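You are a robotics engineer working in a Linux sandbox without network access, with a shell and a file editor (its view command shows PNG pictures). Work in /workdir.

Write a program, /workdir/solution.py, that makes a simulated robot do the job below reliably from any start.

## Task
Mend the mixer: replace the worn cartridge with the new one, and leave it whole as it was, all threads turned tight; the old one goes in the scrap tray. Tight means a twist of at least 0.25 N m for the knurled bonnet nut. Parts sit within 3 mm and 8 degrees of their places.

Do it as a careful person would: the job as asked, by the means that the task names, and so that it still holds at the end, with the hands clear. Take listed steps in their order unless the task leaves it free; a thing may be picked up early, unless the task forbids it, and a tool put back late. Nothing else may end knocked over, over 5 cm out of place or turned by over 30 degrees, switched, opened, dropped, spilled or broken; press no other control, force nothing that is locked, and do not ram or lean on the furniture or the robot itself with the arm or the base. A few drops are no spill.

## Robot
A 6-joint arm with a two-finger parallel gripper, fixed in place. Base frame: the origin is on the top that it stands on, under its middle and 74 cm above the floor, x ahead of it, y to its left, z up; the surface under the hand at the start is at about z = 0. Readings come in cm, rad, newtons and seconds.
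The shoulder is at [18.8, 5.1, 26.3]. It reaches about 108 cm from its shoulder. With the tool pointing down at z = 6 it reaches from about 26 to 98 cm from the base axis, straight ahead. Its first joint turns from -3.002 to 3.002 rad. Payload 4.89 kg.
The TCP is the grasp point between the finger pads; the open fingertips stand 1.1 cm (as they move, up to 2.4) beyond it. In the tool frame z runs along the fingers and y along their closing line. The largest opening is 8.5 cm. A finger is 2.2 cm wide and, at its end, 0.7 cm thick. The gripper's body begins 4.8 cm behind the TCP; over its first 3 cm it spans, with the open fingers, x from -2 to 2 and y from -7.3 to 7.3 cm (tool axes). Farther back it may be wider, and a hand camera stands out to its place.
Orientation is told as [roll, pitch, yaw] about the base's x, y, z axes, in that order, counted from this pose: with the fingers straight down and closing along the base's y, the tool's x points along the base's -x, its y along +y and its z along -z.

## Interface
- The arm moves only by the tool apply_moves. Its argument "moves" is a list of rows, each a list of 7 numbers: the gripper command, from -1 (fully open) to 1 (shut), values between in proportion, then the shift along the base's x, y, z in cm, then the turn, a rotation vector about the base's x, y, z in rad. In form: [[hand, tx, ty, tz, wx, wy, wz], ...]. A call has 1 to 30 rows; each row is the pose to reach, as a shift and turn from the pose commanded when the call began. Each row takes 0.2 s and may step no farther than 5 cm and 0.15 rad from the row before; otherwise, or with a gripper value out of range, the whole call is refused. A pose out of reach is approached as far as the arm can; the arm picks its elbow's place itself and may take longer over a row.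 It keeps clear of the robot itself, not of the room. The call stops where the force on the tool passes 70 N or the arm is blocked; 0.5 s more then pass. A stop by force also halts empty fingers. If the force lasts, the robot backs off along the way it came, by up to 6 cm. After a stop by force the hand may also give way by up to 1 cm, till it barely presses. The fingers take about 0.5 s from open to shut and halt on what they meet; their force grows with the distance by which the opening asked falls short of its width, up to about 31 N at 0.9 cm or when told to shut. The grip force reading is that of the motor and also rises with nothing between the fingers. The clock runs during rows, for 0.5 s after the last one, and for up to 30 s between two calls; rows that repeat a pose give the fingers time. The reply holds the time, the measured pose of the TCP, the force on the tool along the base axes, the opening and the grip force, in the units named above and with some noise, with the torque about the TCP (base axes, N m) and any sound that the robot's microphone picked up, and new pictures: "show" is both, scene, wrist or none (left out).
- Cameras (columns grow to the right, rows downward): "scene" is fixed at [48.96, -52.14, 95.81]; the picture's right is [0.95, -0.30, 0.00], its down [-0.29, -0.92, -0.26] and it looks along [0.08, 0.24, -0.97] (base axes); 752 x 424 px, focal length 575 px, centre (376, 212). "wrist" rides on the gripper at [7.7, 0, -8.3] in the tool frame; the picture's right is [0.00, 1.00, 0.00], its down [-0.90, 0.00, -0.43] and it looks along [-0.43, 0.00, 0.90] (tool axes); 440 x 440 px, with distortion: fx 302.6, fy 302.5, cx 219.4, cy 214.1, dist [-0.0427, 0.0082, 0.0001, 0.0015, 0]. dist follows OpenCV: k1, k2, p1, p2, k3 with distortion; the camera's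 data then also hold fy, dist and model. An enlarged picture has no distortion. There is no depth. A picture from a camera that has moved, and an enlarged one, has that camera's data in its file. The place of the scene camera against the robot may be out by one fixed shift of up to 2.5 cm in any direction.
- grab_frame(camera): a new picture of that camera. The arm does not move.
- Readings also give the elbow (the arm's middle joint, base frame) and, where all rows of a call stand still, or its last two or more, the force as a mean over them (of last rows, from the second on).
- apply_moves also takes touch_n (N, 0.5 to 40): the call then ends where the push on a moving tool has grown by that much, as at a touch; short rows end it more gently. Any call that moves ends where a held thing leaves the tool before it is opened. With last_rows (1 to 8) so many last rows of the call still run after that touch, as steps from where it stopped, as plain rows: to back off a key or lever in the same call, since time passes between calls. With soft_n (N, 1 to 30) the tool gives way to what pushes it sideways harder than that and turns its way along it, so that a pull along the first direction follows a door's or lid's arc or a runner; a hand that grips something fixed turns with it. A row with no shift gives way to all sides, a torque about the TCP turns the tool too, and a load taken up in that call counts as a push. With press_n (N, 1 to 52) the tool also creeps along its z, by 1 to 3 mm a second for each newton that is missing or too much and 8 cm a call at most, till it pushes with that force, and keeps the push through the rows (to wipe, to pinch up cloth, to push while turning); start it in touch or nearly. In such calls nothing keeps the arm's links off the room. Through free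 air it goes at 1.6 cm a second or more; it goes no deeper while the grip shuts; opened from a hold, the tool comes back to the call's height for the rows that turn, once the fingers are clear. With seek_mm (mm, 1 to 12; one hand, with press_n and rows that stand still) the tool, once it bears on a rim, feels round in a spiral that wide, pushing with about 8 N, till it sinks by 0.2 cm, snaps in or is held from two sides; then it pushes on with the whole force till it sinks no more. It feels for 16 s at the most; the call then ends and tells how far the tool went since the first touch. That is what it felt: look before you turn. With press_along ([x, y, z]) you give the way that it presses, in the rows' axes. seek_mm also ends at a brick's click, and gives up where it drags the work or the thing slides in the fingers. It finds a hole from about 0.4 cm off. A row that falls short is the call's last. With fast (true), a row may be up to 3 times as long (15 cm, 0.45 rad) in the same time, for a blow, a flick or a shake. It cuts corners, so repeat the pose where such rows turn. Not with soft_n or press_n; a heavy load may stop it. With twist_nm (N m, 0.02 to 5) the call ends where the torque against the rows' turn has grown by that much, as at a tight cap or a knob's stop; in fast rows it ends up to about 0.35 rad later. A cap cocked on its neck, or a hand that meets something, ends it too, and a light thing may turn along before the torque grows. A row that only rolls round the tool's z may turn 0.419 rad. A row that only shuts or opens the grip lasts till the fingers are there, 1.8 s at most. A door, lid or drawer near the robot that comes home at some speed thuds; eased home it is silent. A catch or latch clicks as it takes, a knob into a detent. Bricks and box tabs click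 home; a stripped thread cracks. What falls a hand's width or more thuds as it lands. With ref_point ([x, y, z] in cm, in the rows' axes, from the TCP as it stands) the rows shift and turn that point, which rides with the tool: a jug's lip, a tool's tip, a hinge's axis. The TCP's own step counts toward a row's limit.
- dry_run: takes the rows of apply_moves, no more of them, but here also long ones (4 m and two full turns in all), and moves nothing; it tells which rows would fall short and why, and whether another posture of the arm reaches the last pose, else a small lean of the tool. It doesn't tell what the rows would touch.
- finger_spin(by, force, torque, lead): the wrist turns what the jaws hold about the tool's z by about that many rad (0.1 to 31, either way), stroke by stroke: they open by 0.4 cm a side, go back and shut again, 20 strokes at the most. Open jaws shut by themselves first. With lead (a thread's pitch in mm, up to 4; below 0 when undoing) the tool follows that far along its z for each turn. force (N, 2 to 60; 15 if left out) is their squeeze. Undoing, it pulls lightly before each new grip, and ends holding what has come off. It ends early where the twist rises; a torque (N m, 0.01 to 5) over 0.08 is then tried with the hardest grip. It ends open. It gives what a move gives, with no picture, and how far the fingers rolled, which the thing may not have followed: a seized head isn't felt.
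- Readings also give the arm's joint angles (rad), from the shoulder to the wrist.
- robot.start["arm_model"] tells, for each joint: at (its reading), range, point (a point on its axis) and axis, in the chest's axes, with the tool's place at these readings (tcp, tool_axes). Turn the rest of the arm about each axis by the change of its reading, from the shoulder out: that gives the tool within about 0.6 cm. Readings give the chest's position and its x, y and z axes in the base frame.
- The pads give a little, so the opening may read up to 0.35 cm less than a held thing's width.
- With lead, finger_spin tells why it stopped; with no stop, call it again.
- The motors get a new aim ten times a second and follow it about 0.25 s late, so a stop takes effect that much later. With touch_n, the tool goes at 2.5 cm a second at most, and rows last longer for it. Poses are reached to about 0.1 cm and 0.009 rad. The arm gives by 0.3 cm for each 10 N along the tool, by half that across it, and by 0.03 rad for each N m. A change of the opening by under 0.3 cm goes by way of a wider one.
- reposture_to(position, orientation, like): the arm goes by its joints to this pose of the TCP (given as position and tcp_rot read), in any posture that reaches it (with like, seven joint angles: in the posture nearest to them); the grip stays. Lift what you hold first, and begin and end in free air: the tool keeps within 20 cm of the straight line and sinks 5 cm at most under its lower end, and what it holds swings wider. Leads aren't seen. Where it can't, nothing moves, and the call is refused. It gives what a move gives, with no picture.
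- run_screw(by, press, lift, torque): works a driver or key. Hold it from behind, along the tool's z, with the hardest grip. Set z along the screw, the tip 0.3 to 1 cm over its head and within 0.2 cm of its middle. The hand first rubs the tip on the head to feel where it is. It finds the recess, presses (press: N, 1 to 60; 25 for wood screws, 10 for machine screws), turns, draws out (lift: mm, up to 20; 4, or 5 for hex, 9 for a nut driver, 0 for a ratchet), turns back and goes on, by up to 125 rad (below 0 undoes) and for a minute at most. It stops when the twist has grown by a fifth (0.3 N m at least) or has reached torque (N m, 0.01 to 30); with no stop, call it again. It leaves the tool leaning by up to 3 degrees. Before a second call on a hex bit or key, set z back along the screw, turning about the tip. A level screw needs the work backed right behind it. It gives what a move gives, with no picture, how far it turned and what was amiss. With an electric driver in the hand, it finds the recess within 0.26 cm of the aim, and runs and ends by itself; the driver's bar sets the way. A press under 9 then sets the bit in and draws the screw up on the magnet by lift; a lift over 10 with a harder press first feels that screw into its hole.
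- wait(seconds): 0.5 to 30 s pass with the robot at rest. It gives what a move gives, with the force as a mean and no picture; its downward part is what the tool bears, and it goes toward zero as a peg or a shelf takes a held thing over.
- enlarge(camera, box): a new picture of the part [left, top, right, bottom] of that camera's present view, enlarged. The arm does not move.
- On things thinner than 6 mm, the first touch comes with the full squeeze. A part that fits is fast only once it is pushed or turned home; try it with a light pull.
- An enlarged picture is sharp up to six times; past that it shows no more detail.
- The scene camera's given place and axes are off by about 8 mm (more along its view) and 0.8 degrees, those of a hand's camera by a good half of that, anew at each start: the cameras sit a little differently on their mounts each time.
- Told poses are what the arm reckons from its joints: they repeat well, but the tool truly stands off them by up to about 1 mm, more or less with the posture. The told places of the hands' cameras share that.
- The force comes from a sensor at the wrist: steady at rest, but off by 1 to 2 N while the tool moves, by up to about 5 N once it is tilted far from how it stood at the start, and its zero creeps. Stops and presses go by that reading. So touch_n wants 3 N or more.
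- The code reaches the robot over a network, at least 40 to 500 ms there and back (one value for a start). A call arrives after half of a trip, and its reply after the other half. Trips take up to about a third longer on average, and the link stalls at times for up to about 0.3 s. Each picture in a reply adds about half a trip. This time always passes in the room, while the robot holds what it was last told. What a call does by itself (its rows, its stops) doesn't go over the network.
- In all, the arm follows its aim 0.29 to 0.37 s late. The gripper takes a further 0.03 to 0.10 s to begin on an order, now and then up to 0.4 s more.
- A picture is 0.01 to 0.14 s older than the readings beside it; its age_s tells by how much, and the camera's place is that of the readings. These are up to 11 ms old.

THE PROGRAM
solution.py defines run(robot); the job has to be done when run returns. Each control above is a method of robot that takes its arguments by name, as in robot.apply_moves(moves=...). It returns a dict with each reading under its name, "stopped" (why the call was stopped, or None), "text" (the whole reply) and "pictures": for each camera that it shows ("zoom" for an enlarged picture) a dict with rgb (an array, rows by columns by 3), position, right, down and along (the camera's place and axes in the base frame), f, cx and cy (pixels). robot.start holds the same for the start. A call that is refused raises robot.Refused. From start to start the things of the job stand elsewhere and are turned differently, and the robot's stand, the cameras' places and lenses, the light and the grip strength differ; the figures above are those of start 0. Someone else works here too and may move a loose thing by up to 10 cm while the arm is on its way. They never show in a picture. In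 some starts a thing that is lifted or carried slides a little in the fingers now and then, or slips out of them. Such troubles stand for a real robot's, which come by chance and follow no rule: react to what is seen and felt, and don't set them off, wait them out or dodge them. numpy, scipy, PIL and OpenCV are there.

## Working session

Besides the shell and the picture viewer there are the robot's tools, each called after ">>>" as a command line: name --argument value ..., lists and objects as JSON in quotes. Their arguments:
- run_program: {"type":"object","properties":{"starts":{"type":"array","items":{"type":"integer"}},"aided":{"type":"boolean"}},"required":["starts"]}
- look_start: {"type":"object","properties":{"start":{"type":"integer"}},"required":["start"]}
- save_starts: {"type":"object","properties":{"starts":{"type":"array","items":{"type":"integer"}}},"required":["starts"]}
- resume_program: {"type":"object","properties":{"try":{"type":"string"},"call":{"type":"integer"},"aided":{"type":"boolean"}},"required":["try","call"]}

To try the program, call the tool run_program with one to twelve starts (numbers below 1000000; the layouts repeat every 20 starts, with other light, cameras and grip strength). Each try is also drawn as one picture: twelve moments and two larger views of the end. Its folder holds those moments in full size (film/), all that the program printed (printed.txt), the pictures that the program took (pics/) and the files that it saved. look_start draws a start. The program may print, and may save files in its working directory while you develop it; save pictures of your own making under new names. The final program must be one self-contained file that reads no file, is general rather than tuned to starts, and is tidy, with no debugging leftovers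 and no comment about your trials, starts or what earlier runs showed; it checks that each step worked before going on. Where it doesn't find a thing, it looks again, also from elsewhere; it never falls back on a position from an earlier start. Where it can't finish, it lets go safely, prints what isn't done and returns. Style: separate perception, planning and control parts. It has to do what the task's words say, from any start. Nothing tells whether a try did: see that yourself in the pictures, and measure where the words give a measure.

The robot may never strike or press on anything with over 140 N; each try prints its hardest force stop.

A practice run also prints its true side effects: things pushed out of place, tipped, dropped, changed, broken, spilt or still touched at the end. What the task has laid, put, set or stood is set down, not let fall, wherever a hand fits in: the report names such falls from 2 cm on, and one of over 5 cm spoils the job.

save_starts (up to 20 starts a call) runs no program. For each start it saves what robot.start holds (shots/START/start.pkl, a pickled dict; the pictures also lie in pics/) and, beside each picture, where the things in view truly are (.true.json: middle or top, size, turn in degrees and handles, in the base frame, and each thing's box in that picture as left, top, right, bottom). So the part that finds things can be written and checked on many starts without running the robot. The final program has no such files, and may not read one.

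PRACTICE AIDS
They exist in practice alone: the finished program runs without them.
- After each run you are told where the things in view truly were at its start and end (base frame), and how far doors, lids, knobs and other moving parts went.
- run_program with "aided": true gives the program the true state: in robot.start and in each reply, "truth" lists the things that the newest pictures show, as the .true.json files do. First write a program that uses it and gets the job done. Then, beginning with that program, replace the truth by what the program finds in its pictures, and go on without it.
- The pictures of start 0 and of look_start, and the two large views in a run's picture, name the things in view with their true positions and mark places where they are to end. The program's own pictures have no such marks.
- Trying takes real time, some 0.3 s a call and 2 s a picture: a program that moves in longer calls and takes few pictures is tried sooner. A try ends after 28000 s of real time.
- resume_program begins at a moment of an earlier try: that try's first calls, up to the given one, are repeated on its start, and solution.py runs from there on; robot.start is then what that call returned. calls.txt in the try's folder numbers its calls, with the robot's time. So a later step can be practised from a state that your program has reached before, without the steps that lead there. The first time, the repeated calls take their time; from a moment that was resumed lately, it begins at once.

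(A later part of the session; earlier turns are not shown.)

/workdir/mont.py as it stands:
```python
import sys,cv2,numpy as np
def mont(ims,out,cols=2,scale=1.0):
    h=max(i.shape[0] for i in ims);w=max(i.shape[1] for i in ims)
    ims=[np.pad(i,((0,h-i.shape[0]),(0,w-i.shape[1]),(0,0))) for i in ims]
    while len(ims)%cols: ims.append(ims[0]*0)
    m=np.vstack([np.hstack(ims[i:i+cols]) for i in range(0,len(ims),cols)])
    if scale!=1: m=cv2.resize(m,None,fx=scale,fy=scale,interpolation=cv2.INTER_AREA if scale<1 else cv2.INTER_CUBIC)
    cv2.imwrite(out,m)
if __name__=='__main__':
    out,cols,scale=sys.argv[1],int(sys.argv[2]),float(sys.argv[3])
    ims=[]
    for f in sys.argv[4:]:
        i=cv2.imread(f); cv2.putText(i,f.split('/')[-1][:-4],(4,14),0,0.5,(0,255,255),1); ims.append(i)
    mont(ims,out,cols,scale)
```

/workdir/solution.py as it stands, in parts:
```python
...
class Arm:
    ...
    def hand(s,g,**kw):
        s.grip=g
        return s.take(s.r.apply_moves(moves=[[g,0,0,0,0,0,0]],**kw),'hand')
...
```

View /workdir/v/a.png

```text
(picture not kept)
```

```bash
cd /workdir; ls . dev runs; cat runs/007_start6/calls.txt | wc -l; ls -la --time-style=full-iso runs/00[4-8]*/film.png runs/00[4-8]*/solution.py
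```

```text
.:
dev
mont.py
pics
runs
shots
solution.py
start0
v

dev:
e1.py
e2.py
e3.py
e4.py
e5.py
e6.py
xlib.py

runs:
002_start8
003_start6
004_start6
005_start6
006_start6
007_start6
008_start6
230
-rw-r--r-- 1 agent agent 1442018 1970-01-01 00:00:00.000000000 +0000 runs/004_start6/film.png
-rw-r--r-- 1 agent agent    3939 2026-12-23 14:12:51.859034654 +0000 runs/004_start6/solution.py
-rw-r--r-- 1 agent agent 1376960 1970-01-01 00:00:00.000000000 +0000 runs/005_start6/film.png
-rw-r--r-- 1 agent agent    4615 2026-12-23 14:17:46.393000656 +0000 runs/005_start6/solution.py
-rw-r--r-- 1 agent agent 1367632 1970-01-01 00:00:00.000000000 +0000 runs/006_start6/film.png
-rw-r--r-- 1 agent agent    4914 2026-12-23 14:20:47.071142223 +0000 runs/006_start6/solution.py
-rw-r--r-- 1 agent agent 1348138 1970-01-01 00:00:00.000000000 +0000 runs/007_start6/film.png
-rw-r--r-- 1 agent agent    5614 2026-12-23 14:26:51.355114170 +0000 runs/007_start6/solution.py
-rw-r--r-- 1 agent agent 1222595 1970-01-01 00:00:00.000000000 +0000 runs/008_start6/film.png
-rw-r--r-- 1 agent agent    3924 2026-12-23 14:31:38.482655620 +0000 runs/008_start6/solution.py
```

```bash
cd /workdir; cat > dev/p0_head.py <<'EOF'
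"""Replace the cartridge of a mixer tap.

The lever, the dome and the bonnet nut come off and are laid on free spots of the bench, the worn
cartridge goes in the scrap tray, the new one goes in with its lug in the slot, and the tap is built
up again. Lengths are in cm, angles in rad, forces in N, all in the robot's base frame.
"""
import math
from dataclasses import dataclass, replace

import cv2
import numpy as np
from scipy import ndimage, optimize
from scipy.spatial.transform import Rotation

TURN = 2 * math.pi
QUARTER = math.pi / 2
UP = np.array([0.0, 0.0, 1.0])
FINGERS_DOWN = np.diag([-1.0, 1.0, -1.0])
FULL_OPENING = 8.5


class Trouble(Exception):
    """A step could not be done."""


def wrap(angle):
    return (angle + math.pi) % TURN - math.pi


def heading(yaw):
    return np.array([math.cos(yaw), math.sin(yaw)])


def about_z(angle):
    c, s = math.cos(angle), math.sin(angle)
    return np.array([[c, -s, 0.0], [s, c, 0.0], [0.0, 0.0, 1.0]])


def about_y(angle):
    c, s = math.cos(angle), math.sin(angle)
    return np.array([[c, 0.0, s], [0.0, 1.0, 0.0], [-s, 0.0, c]])


def turned(rotvec):
    return cv2.Rodrigues(np.asarray(rotvec, float))[0]


def at(xy, z):
    return np.array([xy[0], xy[1], z], float)


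@dataclass(frozen=True)
class Pose:
    """A pose of the hand. At yaw 0 its camera looks toward +x; a positive tilt raises the camera's side."""
    point: np.ndarray
    yaw: float
    tilt: float = 0.0

    @property
    def axes(self):
        return about_z(self.yaw) @ about_y(self.tilt) @ FINGERS_DOWN

    def at_height(self, z):
        return replace(self, point=at(self.point, z))

    def raised(self, dz):
        return replace(self, point=self.point + dz * UP)

    def toward(self, other, share):
        return Pose(self.point + share * (other.point - self.point),
                    self.yaw + share * (other.yaw - self.yaw),
                    self.tilt + share * (other.tilt - self.tilt))
EOF
cat > dev/p3_control.py <<'EOF'


# ======================================================================================
# Control
# ======================================================================================

class Kinematics:
    """The arm's chain of joints, from the model that the robot tells."""

    def __init__(self, start):
        model = start["arm_model"]
        origin, axes = np.array(start["chest position"]), np.array(start["chest axes"]).T
        self.zero = np.array(model["at"])
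        self.limits = np.array(model["range"])
        self.points = origin + np.array(model["point"]) @ axes.T
        self.directions = np.array(model["axis"]) @ axes.T
        self.tcp = origin + axes @ model["tcp"]
        self.tool = axes @ np.array(model["tool_axes"]).T

    def forward(self, joints):
        """The TCP, the tool's axes, and a point and the direction of every joint axis."""
        turn, shift, points, directions = np.eye(3), np.zeros(3), [], []
        for angle, point, direction in zip(joints - self.zero, self.points, self.directions):
            points.append(turn @ point + shift)
            directions.append(turn @ direction)
            turn = turn @ turned(direction * angle)
            shift = points[-1] - turn @ point
        return turn @ self.tcp + shift, turn @ self.tool, np.array(points), np.array(directions)

    def solve(self, joints, pose):
        """The joint angles near the given ones that reach the pose, or None."""
        for _ in range(15):
            tcp, tool, points, directions = self.forward(joints)
            miss = np.r_[pose.point - tcp, 30 * cv2.Rodrigues(pose.axes @ tool.T)[0].ravel()]
            if np.abs(miss).max() < 0.05:
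                return joints
            jacobian = np.vstack([np.cross(directions, tcp - points).T, 30 * directions.T])
            step = np.linalg.solve(jacobian.T @ jacobian + 0.1 * np.eye(len(joints)), jacobian.T @ miss)
            joints = joints + step * min(1.0, 0.5 / np.abs(step).max())
        return None

    def follow(self, joints, start, end):
        """The joint angles after a straight move between two poses, or None if it passes a limit."""
        steps = math.ceil(max(np.linalg.norm(end.point - start.point) / 8,
                              abs(end.yaw - start.yaw) / 0.8, abs(end.tilt - start.tilt) / 0.2, 1))
        movable = self.limits[:, 1] > self.limits[:, 0]
        for k in range(steps):
            joints = self.solve(joints, start.toward(end, (k + 1) / steps))
            if joints is None:
                return None
            room = np.minimum(joints - self.limits[:, 0], self.limits[:, 1] - joints)[movable].min()
            if room < (0.12 if k == steps - 1 else 0.03):
                return None
        return joints


class Arm:
    """Moves the hand to poses in the base frame, and keeps the latest readings."""

    def __init__(self, robot):
        self.robot = robot
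        self.kinematics = Kinematics(robot.start)
        self.grip = -1.0
        self.sounds = []
        self._read(robot.start)
        self._adopt_measured()
        self.pose = Pose(self.point, robot.start["tcp_rot"][2], robot.start["tcp_rot"][1])

    def _read(self, reply):
        self.reply = reply
        self.point = np.array(reply["position"], float)
        self.axes = Rotation.from_euler("xyz", reply["tcp_rot"]).as_matrix() @ FINGERS_DOWN
        self.joints = np.array(reply["joint angles"], float)
        self.force = np.array(reply.get("mean force", reply["force"]), float)
        self.twist = reply["moment"][2]
        self.width = reply["width"]
        self.stopped = reply["stopped"]
        if reply.get("heard"):
            self.sounds += str(reply["heard"]).replace(",", " ").split()

    def _adopt_measured(self):
        self.aim_point, self.aim_axes = self.point.copy(), self.axes.copy()

    def _row(self, point, axes):
        turn = Rotation.from_matrix(axes @ self.aim_axes.T).as_rotvec()
        return [float(v) for v in (self.grip, *(point - self.aim_point), *turn)]

    def _send(self, poses, **options):
        """One call through the poses. The robot's own aim is tracked, since rows are relative to it."""
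        self._read(self.robot.apply_moves(moves=[self._row(p.point, p.axes) for p in poses], **options))
        start, end = self.pose, poses[-1]
        if not self.stopped:
            self.pose, self.aim_point, self.aim_axes = end, end.point, end.axes
            return
        way = end.point - start.point
        if "row's line" in self.stopped and way @ way > 1e-4:
            self.pose = start.toward(end, (self.point - start.point) @ way / (way @ way))
            self.aim_point, self.aim_axes = self.pose.point, self.pose.axes
        else:
            self._adopt_measured()
            middle = (start.yaw + end.yaw) / 2
            _, pitch, yaw = self.reply["tcp_rot"]
            self.pose = Pose(self.point, middle + wrap(yaw - middle), pitch if abs(pitch) > 0.03 else 0.0)

    def reachable(self, pose):
        """The pose with its yaw wound so that the wrist gets there by the shortest way, or None."""
        nearest = self.pose.yaw + wrap(pose.yaw - self.pose.yaw)
        for yaw in (nearest, nearest - math.copysign(TURN, nearest - self.pose.yaw)):
            if self.kinematics.follow(self.joints, self.pose, replace(pose, yaw=yaw)) is not None:
                return replace(pose, yaw=yaw)
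        return None

    def glide(self, end, step=4.0, turn=0.14, rest=0, **options):
        """Goes straight to the pose, with its yaw as it is wound. Tells whether it arrived."""
        start = self.pose
        angle = math.hypot(end.yaw - start.yaw, end.tilt - start.tilt)
        count = math.ceil(max(np.linalg.norm(end.point - start.point) / step, angle / turn, 1))
        poses = [start.toward(end, (k + 1) / count) for k in range(count)] + [end] * rest
        per_call = min(30, int(3.0 / max(angle / count, 0.01)))
        for first in range(0, len(poses), per_call):
            self._send(poses[first:first + per_call], **options)
            if self.stopped:
                return False
        return True

    def move(self, pose, **options):
        """Goes straight to the pose, turning the way that the wrist allows. Tells whether it arrived."""
        end = self.reachable(pose)
        if end is None:
            raise Trouble("a pose is out of the arm's reach")
        return self.glide(end, **options)

    def roll(self, yaw):
        """Turns the empty, upright hand on the spot, at the wrist's own pace."""
        return self.glide(replace(self.pose, yaw=yaw), turn=0.4)

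    def settle(self):
        """Takes out the last fraction of a millimetre between the hand, in free air, and its pose."""
        for _ in range(3):
            shift = self.pose.point - self.point
            turn = Rotation.from_matrix(self.pose.axes @ self.axes.T).as_rotvec()
            if np.linalg.norm(shift[:2]) < 0.03 and np.linalg.norm(turn) < 0.005:
                return
            self._read(self.robot.apply_moves(moves=[[float(v) for v in (self.grip, *(0.7 * shift), *(0.7 * turn))]]))

    def fingers(self, opening):
        """Sets the opening; 0 shuts the fingers with their whole force."""
        self.preset(opening)
        self._send([self.pose])

    def preset(self, opening):
        """Sets the opening that the fingers take during the next move."""
        self.grip = float(np.clip(1 - 2 * opening / FULL_OPENING, -1, 1))

    def pause(self, seconds=0.5):
        self._read(self.robot.wait(seconds=seconds))

    def wrist_range(self):
        """The lowest and the highest yaw that the upright hand can take on this spot."""
        low, high = self.kinematics.limits[-1]
        middle = self.pose.yaw + self.joints[-1]
        return middle - high + 0.2, middle - low - 0.2
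EOF
cat > dev/rec.py <<'EOF'


import pickle as _pickle, traceback as _tb, sys as _sys, time as _time
class _Rec:
    def __init__(s, robot):
        s._r=robot; s.start=robot.start; s.Refused=robot.Refused; s.log=[]; s.tag=''; s._add('start',{},robot.start)
    def _add(s,name,kw,r):
        r2=dict(r); r2['pictures']={k:dict(v,rgb=cv2.imencode('.png',v['rgb'])[1]) for k,v in (r.get('pictures') or {}).items()}
        st=[f.name for f in _tb.extract_stack()[:-2] if f.filename==_Rec.__init__.__code__.co_filename]
        s.log.append(dict(name=name,kw=kw,reply=r2,tag=s.tag,stack=st,cpu=_time.process_time()))
    def __getattr__(s,name):
        f=getattr(s._r,name)
        def g(**kw):
            r=f(**kw); s._add(name,kw,r); return r
        return g
_run=run
def run(robot):
    rec=_Rec(robot)
    try: _run(rec)
    except Exception: print(_tb.format_exc()[-1500:])
    finally: _pickle.dump(rec.log,open('log.pkl','wb'))
EOF
cat > dev/aided.py <<'EOF'


def run(robot):
    a=Arm(robot)
    def truth(r,name):
        for x in r.get('truth') or []:
            if name in x['name'] and 'leaflet' not in x['name']: return x
    def zoom(P,half,tag):
        robot.tag=tag
        C=a.point+a.axes@np.array([7.7,0,-8.3]); A=a.axes@np.array([[0,1,0],[-.903,0,-.43],[-.43,0,.903]]).T; f,cx,cy=302.6,219.4,214.1
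        q=A.T@(np.array(P)-C); u=cx+f*q[0]/q[2]; v=cy+f*q[1]/q[2]; h=min(220,f*half/q[2])
        u=np.clip(u,h,440-h); v=np.clip(v,h,440-h)
        r=robot.enlarge(camera='wrist',box=[int(u-h),int(v-h),int(u+h),int(v+h)]); robot.tag=''
        return r
    def full(tag,cam='wrist'):
        robot.tag=tag; r=robot.grab_frame(camera=cam); robot.tag=''; return r
    def inhand(tag):
        robot.tag='hand '+tag; r=robot.enlarge(camera='wrist',box=[105,150,335,380]); robot.tag=''; return r
    def mv(p,yaw,**k):
        if not a.move(Pose(p,yaw),**k) and 'touch_n' not in k:
            print('STOP',a.stopped,a.point,a.sounds[-2:]); full('stop'); full('stop','scene'); robot.wait(seconds=2); full('stop2','scene'); raise Trouble('stop')
    d=truth(robot.start,'dome'); l=truth(robot.start,'lever'); psi=math.radians(d['yaw']-90)
    M=(np.array(d['centre'][:2])+np.array(l['centre'][:2])-3.25*heading(psi))/2
    pos={'new':np.array(truth(robot.start,'new')['centre'][:2]),'tray':np.array(truth(robot.start,'tray')['top'][:2])}
    mv(at(a.point,max(34,a.point[2])),0)
    for k,(dy,z,back) in enumerate([(1,33,4),(0,33,4),(-1,33,4),(2,33,4)]):
        y=psi+dy*QUARTER
        if a.reachable(Pose(at(M-back*heading(y),z),y)) is None: y+=0.5
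        mv(at(M-back*heading(y),z),y); full('survey'); zoom(at(M,3),8,'cal')
    for dy in (2,1,0):
        y=psi+dy*QUARTER
        if a.reachable(Pose(at(M,19),y)) is None: y-=0.5
        mv(at(M,19),y); zoom(at(M,5),8.5,'cal')
    free=psi-math.radians(55)
    spots={'lever':M+16*heading(free-0.9),'dome':M+14*heading(free-0.1),'nut':M+22*heading(free+0.25)}
    if np.linalg.norm(M-[26.8,-36])<1: spots={'lever':np.array([10,-47.]),'dome':np.array([22,-55.]),'nut':np.array([32,-52.])}
    def park(name,w):
        P=spots[name]; inhand(name+' up')
        y=psi
        mv(at(P,a.pose.point[2]),y,step=3); mv(at(P,4),y,step=3); inhand(name+' down')
        mv(at(P,1),y,step=.3,touch_n=4); print('park',name,a.point[2])
        a.fingers(w+2); a.preset(8.5); mv(at(P,18),y); full('parked '+name); pos[name]=P
    def take(name,z,w):
        a.preset(8.5); mv(at(M,18),psi); zoom(at(M,11),4,'top '+name)
        a.preset(w+1.8); mv(at(M,z),psi,step=1.5); a.settle(); f0=a.force; a.fingers(0); print('take',name,a.width,a.force-f0,a.reply['finger_force'],a.sounds); a.sounds=[]; inhand(name+' grip')
    def lift():
        mv(a.pose.point+[0,0,2.5],a.pose.yaw,step=.4); mv(at(M,18),a.pose.yaw,step=1.5); print('lift',a.sounds); a.sounds=[]
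    take('lever',13.6,3.8); lift(); park('lever',3.8)
    take('dome',10.95,5.1); lift(); park('dome',5.1)
    take('nut',11.1,4.6); a.fingers(6)
    lo,hi=a.wrist_range(); z=11.1
    for k in range(5):
        a.roll(lo); a.fingers(0); z+=(hi-lo)*.15/TURN
        a.glide(Pose(at(M,z),hi))
        if k>=3:
            a.glide(Pose(at(M,z+.4),hi),rest=2)
            if a.point[2]>z+.25: break
            a.glide(Pose(at(M,z),hi))
        a.fingers(6)
    lift(); park('nut',4.6)
    take('worn',12.6,2.4); lift(); inhand('worn up')
    def hover(name,y,z=18):
        for i in range(3):
            mv(at(pos[name],z),y,step=3); r=full('hover '+name); t=truth(r,name) or truth(full('s','scene'),name)
            P=np.array((t.get('centre') or t.get('top'))[:2]); yy=math.radians(t['yaw']-90)
            P=P-{'lever':3.25,'new':.15}.get(name,0)*heading(yy)
            mvd=np.linalg.norm(P-pos[name]); pos[name]=P
            if mvd<1: return P,yy
            print('MOVED',name,mvd)
    P,_=hover('tray',psi)
    y=math.atan2(*(M-P)[::-1])+QUARTER*0
    mv(at(P,9),psi,step=3); inhand('worn down'); mv(at(P,4),psi,step=.3,touch_n=4); print('tray',a.point[2]); a.fingers(4.5); mv(at(P,18),psi); a.fingers(8.5); full('in tray')
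    def pick(name,z,w,two=True):
        a.preset(8.5); mv(at(a.point,18),a.pose.yaw)
        P,y=hover(name,psi)
        zoom(at(P,2),5,'near '+name)
        if name=='new':
            mv(at(P,18),psi+2*QUARTER if a.reachable(Pose(at(P,18),psi+2*QUARTER)) else psi+2.5); zoom(at(P,3),3.5,'near2 new')
        if name in('nut','dome'): y=psi
        k=round(wrap(psi-y)/QUARTER) if name=='new' else 0
        g=y+k*QUARTER
        g1=g+QUARTER*two
        mv(at(P,18),g1); mv(at(P,z+5),g1); r=zoom(at(P,z-2),5,'close '+name); t=truth(r,name); print('close',name,t and t['centre'],P)
        a.preset(w+2.2); mv(at(P,z),g1,step=.5,touch_n=6); a.fingers(0)
        if two: a.fingers(w+2.2); a.roll(a.pose.yaw-QUARTER); a.fingers(0)
        print('pick',name,a.width); inhand(name+' picked')
        mv(at(P,19),g,step=3); inhand(name+' raised'); mv(at(M,19),psi+k*QUARTER,step=3)
    def put(name,z0,z1,n=4):
        mv(at(M,z0),a.pose.yaw); a.settle(); inhand(name+' over'); mv(at(M,z1),a.pose.yaw,step=.3,touch_n=n); print('put',name,a.point[2],a.force,a.sounds); a.sounds=[]; inhand(name+' in')
    pick('new',7.3,.9); put('new',18.2,13.5); a.fingers(4); mv(at(M,18),a.pose.yaw); a.fingers(8.5); zoom(at(M,11),4,'fitted new')
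    pick('nut',2.25,4.6); put('nut',16.5,11)
    lo,hi=a.wrist_range(); z=a.pose.point[2]-.12; tot=0
    for k in range(6):
        y0=a.pose.yaw; z-=(y0-lo)*.15/TURN
        ok=a.glide(Pose(at(M,z),lo),turn=.12,twist_nm=.45); tot+=y0-a.pose.yaw
        if not ok: break
        a.fingers(6); a.glide(a.pose.raised(.12)); a.roll(hi); a.fingers(0)
    print('tight',tot,a.point[2],a.twist,a.stopped)
    a.fingers(6); mv(at(M,18),a.pose.yaw); a.fingers(8.5); zoom(at(M,11),4,'fitted nut')
    pick('dome',2.2,5.1); put('dome',16.5,10.5,8); a.fingers(7); mv(at(M,18),a.pose.yaw); print(a.sounds); a.fingers(8.5); zoom(at(M,11),4,'fitted dome')
    pick('lever',2.25,3.8,False); put('lever',16.5,13,8); a.fingers(6); mv(at(M,19),a.pose.yaw); print(a.sounds); a.fingers(8.5); zoom(at(M,5),8.5,'fitted lever')
    mv(at(M,30),a.pose.yaw)
EOF
cat dev/p0_head.py dev/p3_control.py dev/aided.py dev/rec.py > solution.py
```

```text
(no output)
```

>>> run_program --starts '[20,32,26]' --aided true

```text
start 20: the program ran to its end; ended at 451 s after 263 calls; force stops 0; side effects: none; picture: runs/010_start20/film.png
truly, at the start (base frame, cm): new cartridge middle [48.0, -21.9, 3.3], turned -80.0 degrees; chrome dome middle [55.0, -31.3, 10.0], turned 10.0 degrees; mixer lever middle [55.6, -34.5, 12.8], turned 10.0 degrees; scrap tray top [75.0, -40.5, 0.4], turned 24.0 degrees
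truly, at the end (base frame, cm): new cartridge middle [55.0, -31.4, 10.1], turned 14.0 degrees; chrome dome middle [55.0, -31.2, 10.2], turned 14.0 degrees; mixer lever middle [43.2, -33.5, 1.5], turned 94.0 degrees; worn cartridge middle [75.0, -40.6, 3.7], turned 10.0 degrees; scrap tray top [75.0, -40.5, 0.4], turned 24.0 degrees; scrap tray middle [75.0, -40.5, 1.3], turned 24.0 degrees; mixer leaflet middle [77.5, -11.6, 13.3], turned -46.0 degrees
take lever 3.81 [-0.24  0.55  2.04] 25.7 []
lift ['pop']
park lever 2.32
take dome 5.12 [ 0.44 -0.16 -0.06] 25.3 []
lift ['pop']
park dome 2.14
take nut 4.61 [0.42 0.58 1.75] 26.2 []
lift []
park nut 2.2
take worn 2.4 [0.37 0.05 0.41] 25.4 []
lift []
tray 6.21
close new [48.0, -21.9, 3.3] [ 48.14772116 -21.87395277]
pick new 0.88
put new 16.94 [0.1 0.8 0. ] []
close nut [43.7, -50.2, 0.8] [ 43.7 -50.2]
pick nut 4.67
put nut 14.4 [-0.6  0.2  0.3] []
tight 30.800630000000005 13.97 -0.04 None
close dome [44.1, -40.1, 1.2] [ 44.1 -40.1]
pick dome 5.12
put dome 13.07 [ 0.1 -0.5  0.3] []
[]
close lever [39.6, -32.6, 1.3] [ 39.03564342 -29.3993748 ]
pick lever 3.81
STOP stopped in row 6: the held thing left the tool; the commanded pose is now the measured one [ 39.05 -29.41  18.56] []
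Traceback (most recent call last):
  File "solution.py", line 355, in run
    try: _run(rec)
         ~~~~^^^^^
  File "solution.py", line 335, in run
    pick('lever',2.25,3.8,False); put('lever',16.5,13,8); a.fingers(6); mv(at(M,19),a.pose.yaw); print(a.sounds); a.fingers(8.5); zoom(at(M,5),8.5,'fitted lever')
    ~~~~^^^^^^^^^^^^^^^^^^^^^^^^
  File "solution.py", line 321, in pick
    mv(at(P,19),g,step=3); inhand(name+' raised'); mv(at(M,19),psi+k*QUARTER,step=3)
    ~~^^^^^^^^^^^^^^^^^^^
  File "solution.py", line 255, in mv
    print('STOP',a.stopped,a.point,a.sounds[-2:]); full('stop'); full('stop','scene'); robot.wait(seconds=2); full('stop2','scene'); raise Trouble('stop')
                                                                                                                                     ^^^^^^^^^^^^^^^^^^^^^
<run_path>.Trouble: stop

start 32: the program ran to its end; ended at 365 s after 251 calls; force stops 1, the hardest at 70 N; side effects: none; picture: runs/010_start32/film.png
truly, at the start (base frame, cm): new cartridge middle [59.5, -32.3, 3.3], turned -131.0 degrees; chrome dome middle [47.9, -24.2, 10.0], turned 10.0 degrees; mixer lever middle [48.5, -27.4, 12.8], turned 10.0 degrees; scrap tray top [69.5, -38.7, 0.4], turned -45.0 degrees; mixer leaflet middle [77.4, -16.5, 13.3], turned -45.0 degrees; fill valve leaflet middle [37.2, 25.9, 13.3], turned -45.0 degrees
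truly, at the end (base frame, cm): chrome dome middle [47.9, -24.2, 10.0], turned 9.0 degrees; mixer lever middle [48.5, -27.4, 12.8], turned 11.0 degrees; worn cartridge middle [69.5, -38.8, 3.7], turned 10.0 degrees; scrap tray top [69.5, -38.7, 0.4], turned -45.0 degrees; mixer leaflet middle [77.4, -16.5, 13.3], turned -45.0 degrees; scrap tray middle [69.5, -38.7, 1.3], turned -45.0 degrees
take lever 3.8 [-0.48 -0.06  0.25] 25.9 []
lift ['pop']
park lever 2.33
take dome 5.12 [0.42 0.9  0.09] 26.9 ['pop']
lift []
park dome 2.17
take nut 4.6 [ 0.81 -0.35  0.08] 27.1 []
lift []
park nut 2.28
take worn 2.39 [ 0.56 -0.01  0.12] 26.6 []
lift []
tray 6.21
close new [59.5, -32.3, 3.3] [ 59.61320644 -32.39840885]
pick new 0.92
put new 16.88 [0.3 0.2 0.7] []
close nut [36.7, -43.1, 0.8] [ 36.7 -43.1]
pick nut 4.68
put nut 11.64 [ 0.2 -0.2  0.8] []
tight 19.216901905584123 11.14 -0.62 stopped in row 23: the torque grew by the amount asked; the commanded pose is now the measured one
close dome [37.0, -33.1, 1.2] [ 37.  -33.1]
pick dome 5.17
put dome 11.02 [ 0.5 -0.6 -0.3] ['snap']
[]
close lever [32.5, -25.5, 1.3] [ 31.93564342 -22.2993748 ]
pick lever 3.8
put lever 15.39 [-0.2  0.5 -1.6] []
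[]

start 26: the program ran to its end; ended at 376 s after 258 calls; force stops 0; side effects: none; picture: runs/010_start26/film.png
truly, at the start (base frame, cm): new cartridge middle [57.8, -32.7, 3.3], turned -174.0 degrees; chrome dome middle [47.9, -24.2, 10.0], turned 10.0 degrees; mixer lever middle [48.5, -27.4, 12.8], turned 10.0 degrees; scrap tray top [69.5, -38.7, 0.4], turned -45.0 degrees
truly, at the end (base frame, cm): chrome dome middle [47.9, -24.2, 10.0], turned 9.0 degrees; mixer lever middle [48.5, -27.4, 12.8], turned 10.0 degrees; worn cartridge middle [69.5, -38.8, 3.7], turned 10.0 degrees; scrap tray top [69.5, -38.7, 0.4], turned -45.0 degrees; mixer leaflet middle [67.8, -8.0, 13.3], turned -47.0 degrees; scrap tray middle [69.5, -38.7, 1.3], turned -45.0 degrees
take lever 3.78 [-0.66 -0.34  0.41] 33.9 []
lift ['pop']
park lever 2.3
take dome 5.11 [ 0.77 -0.02 -0.12] 33.3 ['pop']
lift []
park dome 2.18
take nut 4.6 [-0.73  0.13  2.54] 33.8 []
lift []
park nut 2.19
take worn 2.42 [ 1.39  0.18 -0.06] 33.9 []
lift []
tray 6.2
close new [57.8, -32.7, 3.3] [ 57.81567927 -32.84917828]
pick new 0.9
put new 14.1 [-0.2  0.2  1.1] []
close nut [36.7, -43.1, 0.8] [ 36.7 -43.1]
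pick nut 4.68
put nut 11.55 [-0.1  0.   1.3] []
tight 19.214901905584124 11.08 -0.55 stopped in row 23: the torque grew by the amount asked; the commanded pose is now the measured one
close dome [37.0, -33.0, 1.2] [ 37. -33.]
pick dome 5.15
put dome 11.06 [-0.3  0.2  1.7] ['snap']
[]
close lever [32.5, -25.6, 1.3] [ 31.87987077 -22.40971165]
pick lever 3.78
put lever 13.83 [ 0.1 -0.5 -1.4] ['snap']
[]
```

```bash
cd /workdir; ls -la runs/009*
```

```text
ls: cannot access 'runs/009*': No such file or directory
```

```bash
cd /workdir; cat > lg.py <<'EOF'
import pickle,glob,cv2,numpy as np,math
from scipy.spatial.transform import Rotation as Rot
from mont import mont
R0=np.diag([-1.,1,-1])
def load(d):
    L=pickle.load(open(glob.glob(d+'/**/log.pkl',recursive=True)[0],'rb'))
    last=None
    for e in L:
        if 'position' in e['reply']: last=e['reply']
        e['st']=last
    return L
def pic(e,k=None):
    ps=e['reply']['pictures']; p=dict(ps[k] if k else list(ps.values())[-1]); p['rgb']=cv2.imdecode(p['rgb'],1); return p
def bgr(e,label=None,k=None):
    im=pic(e,k)['rgb'][:,:,::-1].copy(); cv2.putText(im,label or e['tag'],(4,14),0,.5,(0,255,255),1); return im
def truth(e,name):
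    for x in e['reply'].get('truth') or []:
        if name in x['name'] and 'leaflet' not in x['name'] : return x
def tool(e): return np.array(e['st']['position']),Rot.from_euler('xyz',e['st']['tcp_rot']).as_matrix()@R0
def inhand(L):
    for i,e in enumerate(L):
        if e['tag'].startswith('hand'):
            t=truth(e,e['tag'].split()[1]); p,R=tool(e)
            if t: print(i,e['tag'],np.round(R.T@(np.array(t['centre'])-p),2),'yaw',round((t['yaw']-90-math.degrees(e['st']['tcp_rot'][2])+45)%90-45),'tilt',t['tilt'],'w',e['st']['width'])
def show(L,a,b):
    for i in range(a,min(b,len(L))):
        e=L[i]; r=e['reply']
        if 'position' in r: print(i,'/'.join(e['stack'][-4:-1]),'t',r['time'],'p',*r['position'],'r',*r['tcp_rot'],'F',*r.get('mean force',r['force']),'M',*r['moment'],'w',r['width'],(r['stopped'] or '')[10:50],r.get('heard') or '')
        else: print(i,e['name'],e['tag'],'/'.join(e['stack'][-3:]))
EOF
ls runs/010_start20; python3 -c "
from lg import *
L=load('runs/010_start20'); inhand(L)
for e in L[-4:]: print(e['tag'],truth(e,'lever'))
print(L[-5]['reply']['text'])
L2=load('runs/010_start32')
for i,e in enumerate(L2):
    if e['reply'].get('stopped') and 'as much' not in e['reply']['stopped']: show(L2,i-1,i+2); print(e['reply']['stopped'])
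mont([bgr(e) for e in L if e['tag'] in ('survey','cal')][:11]+[bgr(L[-4])],'v/a.png',4,.85)
"
```

```text
calls.txt
film
film.png
log.pkl
pics
printed.txt
solution.py
28 hand lever grip [-3.24 -0.05  0.84] yaw 0 tilt 0 w 3.81
31 hand lever up [-3.28 -0.03  0.87] yaw 0 tilt 0 w 3.81
34 hand lever down [-3.19 -0.07  0.86] yaw 0 tilt 0 w 3.81
46 hand dome grip [ 0.03 -0.06  0.98] yaw 0 tilt 0 w 5.12
49 hand dome up [ 0.09 -0.01  0.89] yaw 0 tilt 0 w 5.12
52 hand dome down [ 0.06 -0.1   0.92] yaw 0 tilt 0 w 5.12
64 hand nut grip [-0.01 -0.06  1.55] yaw 0 tilt 0 w 4.61
94 hand nut up [0.03 0.03 1.42] yaw 29 tilt 0 w 4.67
98 hand nut down [ 0.03 -0.05  1.46] yaw 30 tilt 0 w 4.67
107 hand worn grip [-0.11 -0.05  2.51] yaw 0 tilt 0 w 2.4
110 hand worn up [-0.11 -0.05  2.59] yaw 0 tilt 0 w 2.4
114 hand worn down [-0.11 -0.03  2.54] yaw 0 tilt 0 w 2.4
135 hand new picked [ 0.01 -0.22  3.99] yaw 0 tilt 0 w 0.88
137 hand new raised [-0.04 -0.19  4.08] yaw 0 tilt 0 w 0.88
143 hand new over [ 0.04 -0.19  4.05] yaw 0 tilt 0 w 0.88
145 hand new in [ 0.1  -0.18  4.04] yaw 0 tilt 0 w 0.88
162 hand nut picked [ 0.01 -0.02  1.48] yaw 30 tilt 0 w 4.67
164 hand nut raised [-0.03 -0.09  1.5 ] yaw 30 tilt 0 w 4.67
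167 hand nut over [-0.03 -0.02  1.49] yaw 30 tilt 0 w 4.67
169 hand nut in [-0.01 -0.05  1.5 ] yaw 30 tilt 0 w 4.67
234 hand dome picked [ 0.01 -0.05  1.07] yaw 0 tilt 0 w 5.12
236 hand dome raised [-0.03 -0.01  1.05] yaw 0 tilt 0 w 5.12
242 hand dome over [-0.04 -0.01  1.08] yaw 0 tilt 0 w 5.12
244 hand dome in [-0.03 -0.    1.07] yaw 0 tilt 0 w 5.12
258 hand lever picked [-3.27  0.    1.  ] yaw 0 tilt 0 w 3.81
stop {'name': 'mixer lever', 'centre': [43.2, -33.5, 1.5], 'size': [3.8, 10.3, 2.5], 'yaw': 94.0, 'tilt': 90, 'foot_top_z': [-1.0, 4.0]}
stop {'name': 'mixer lever', 'centre': [43.2, -33.5, 1.5], 'size': [3.8, 10.3, 2.5], 'yaw': 94.0, 'tilt': 90, 'foot_top_z': [-1.0, 4.0]}
 {'name': 'mixer lever', 'centre': [43.2, -33.5, 1.5], 'size': [3.8, 10.3, 2.5], 'yaw': 94.0, 'tilt': 90, 'foot_top_z': [-1.0, 4.0]}
stop2 {'name': 'mixer lever', 'centre': [43.2, -33.5, 1.5], 'size': [3.8, 10.3, 2.5], 'yaw': 94.0, 'tilt': 90, 'foot_top_z': [-1.0, 4.0]}
time: 447.3
position: [39.05, -29.41, 18.56]
tcp_rot: [0.005, -0.007, -1.396]
force: [0.1, -0.4, 0.0]
moment: [0.05, 0.03, 0.01]
width: 0.0
finger_force: 20.3
joint angles: [-1.037, 0.063, 0.0, 2.236, 2.306, 1.567, 0.36]
elbow: [7.91, -1.9, 68.7]
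joints allow a turn about the tool's z of: [2.618, -3.316]
chest position: [0.01, -0.01, 26.3]
chest axes: [[1.0, 0.0, 0.0], [0.0, 1.0, 0.0], [0.0, 0.0, 1.0]]
stopped in row 6: the held thing left the tool; the commanded pose is now the measured one
31 enlarge hand lever down run/park/inhand
32 mv/move/glide t 39.6 p 32.0 -22.37 2.33 r 0.0 -0.002 -1.396 F 0.7 0.3 -1.0 M -0.03 0.08 -0.01 w 3.8  row 8: the force on the tool passed its 
33 run/park/fingers t 41.1 p 32.0 -22.36 2.32 r 0.0 -0.002 -1.396 F 0.6 0.0 -0.2 M -0.01 0.07 0.0 w 5.8  
stopped in row 8: the force on the tool passed its limit at 70 N (the readings are from after the stop); the commanded pose is now the measured one
194 run/run/glide t 299.2 p 47.96 -24.2 11.27 r 0.0 0.005 -0.923 F -1.4 -0.9 0.1 M 0.21 -0.22 -0.05 w 4.68  
195 run/run/glide t 304.4 p 47.95 -24.19 11.14 r 0.0 0.005 2.796 F -1.5 0.8 1.2 M 0.14 -0.12 -0.62 w 4.6  row 23: the torque grew by the amount a 
196 run/run/fingers t 305.9 p 47.95 -24.19 11.14 r 0.0 0.005 2.815 F 0.7 -0.5 -0.3 M 0.1 0.09 0.0 w 6.09  
stopped in row 23: the torque grew by the amount asked; the commanded pose is now the measured one
```

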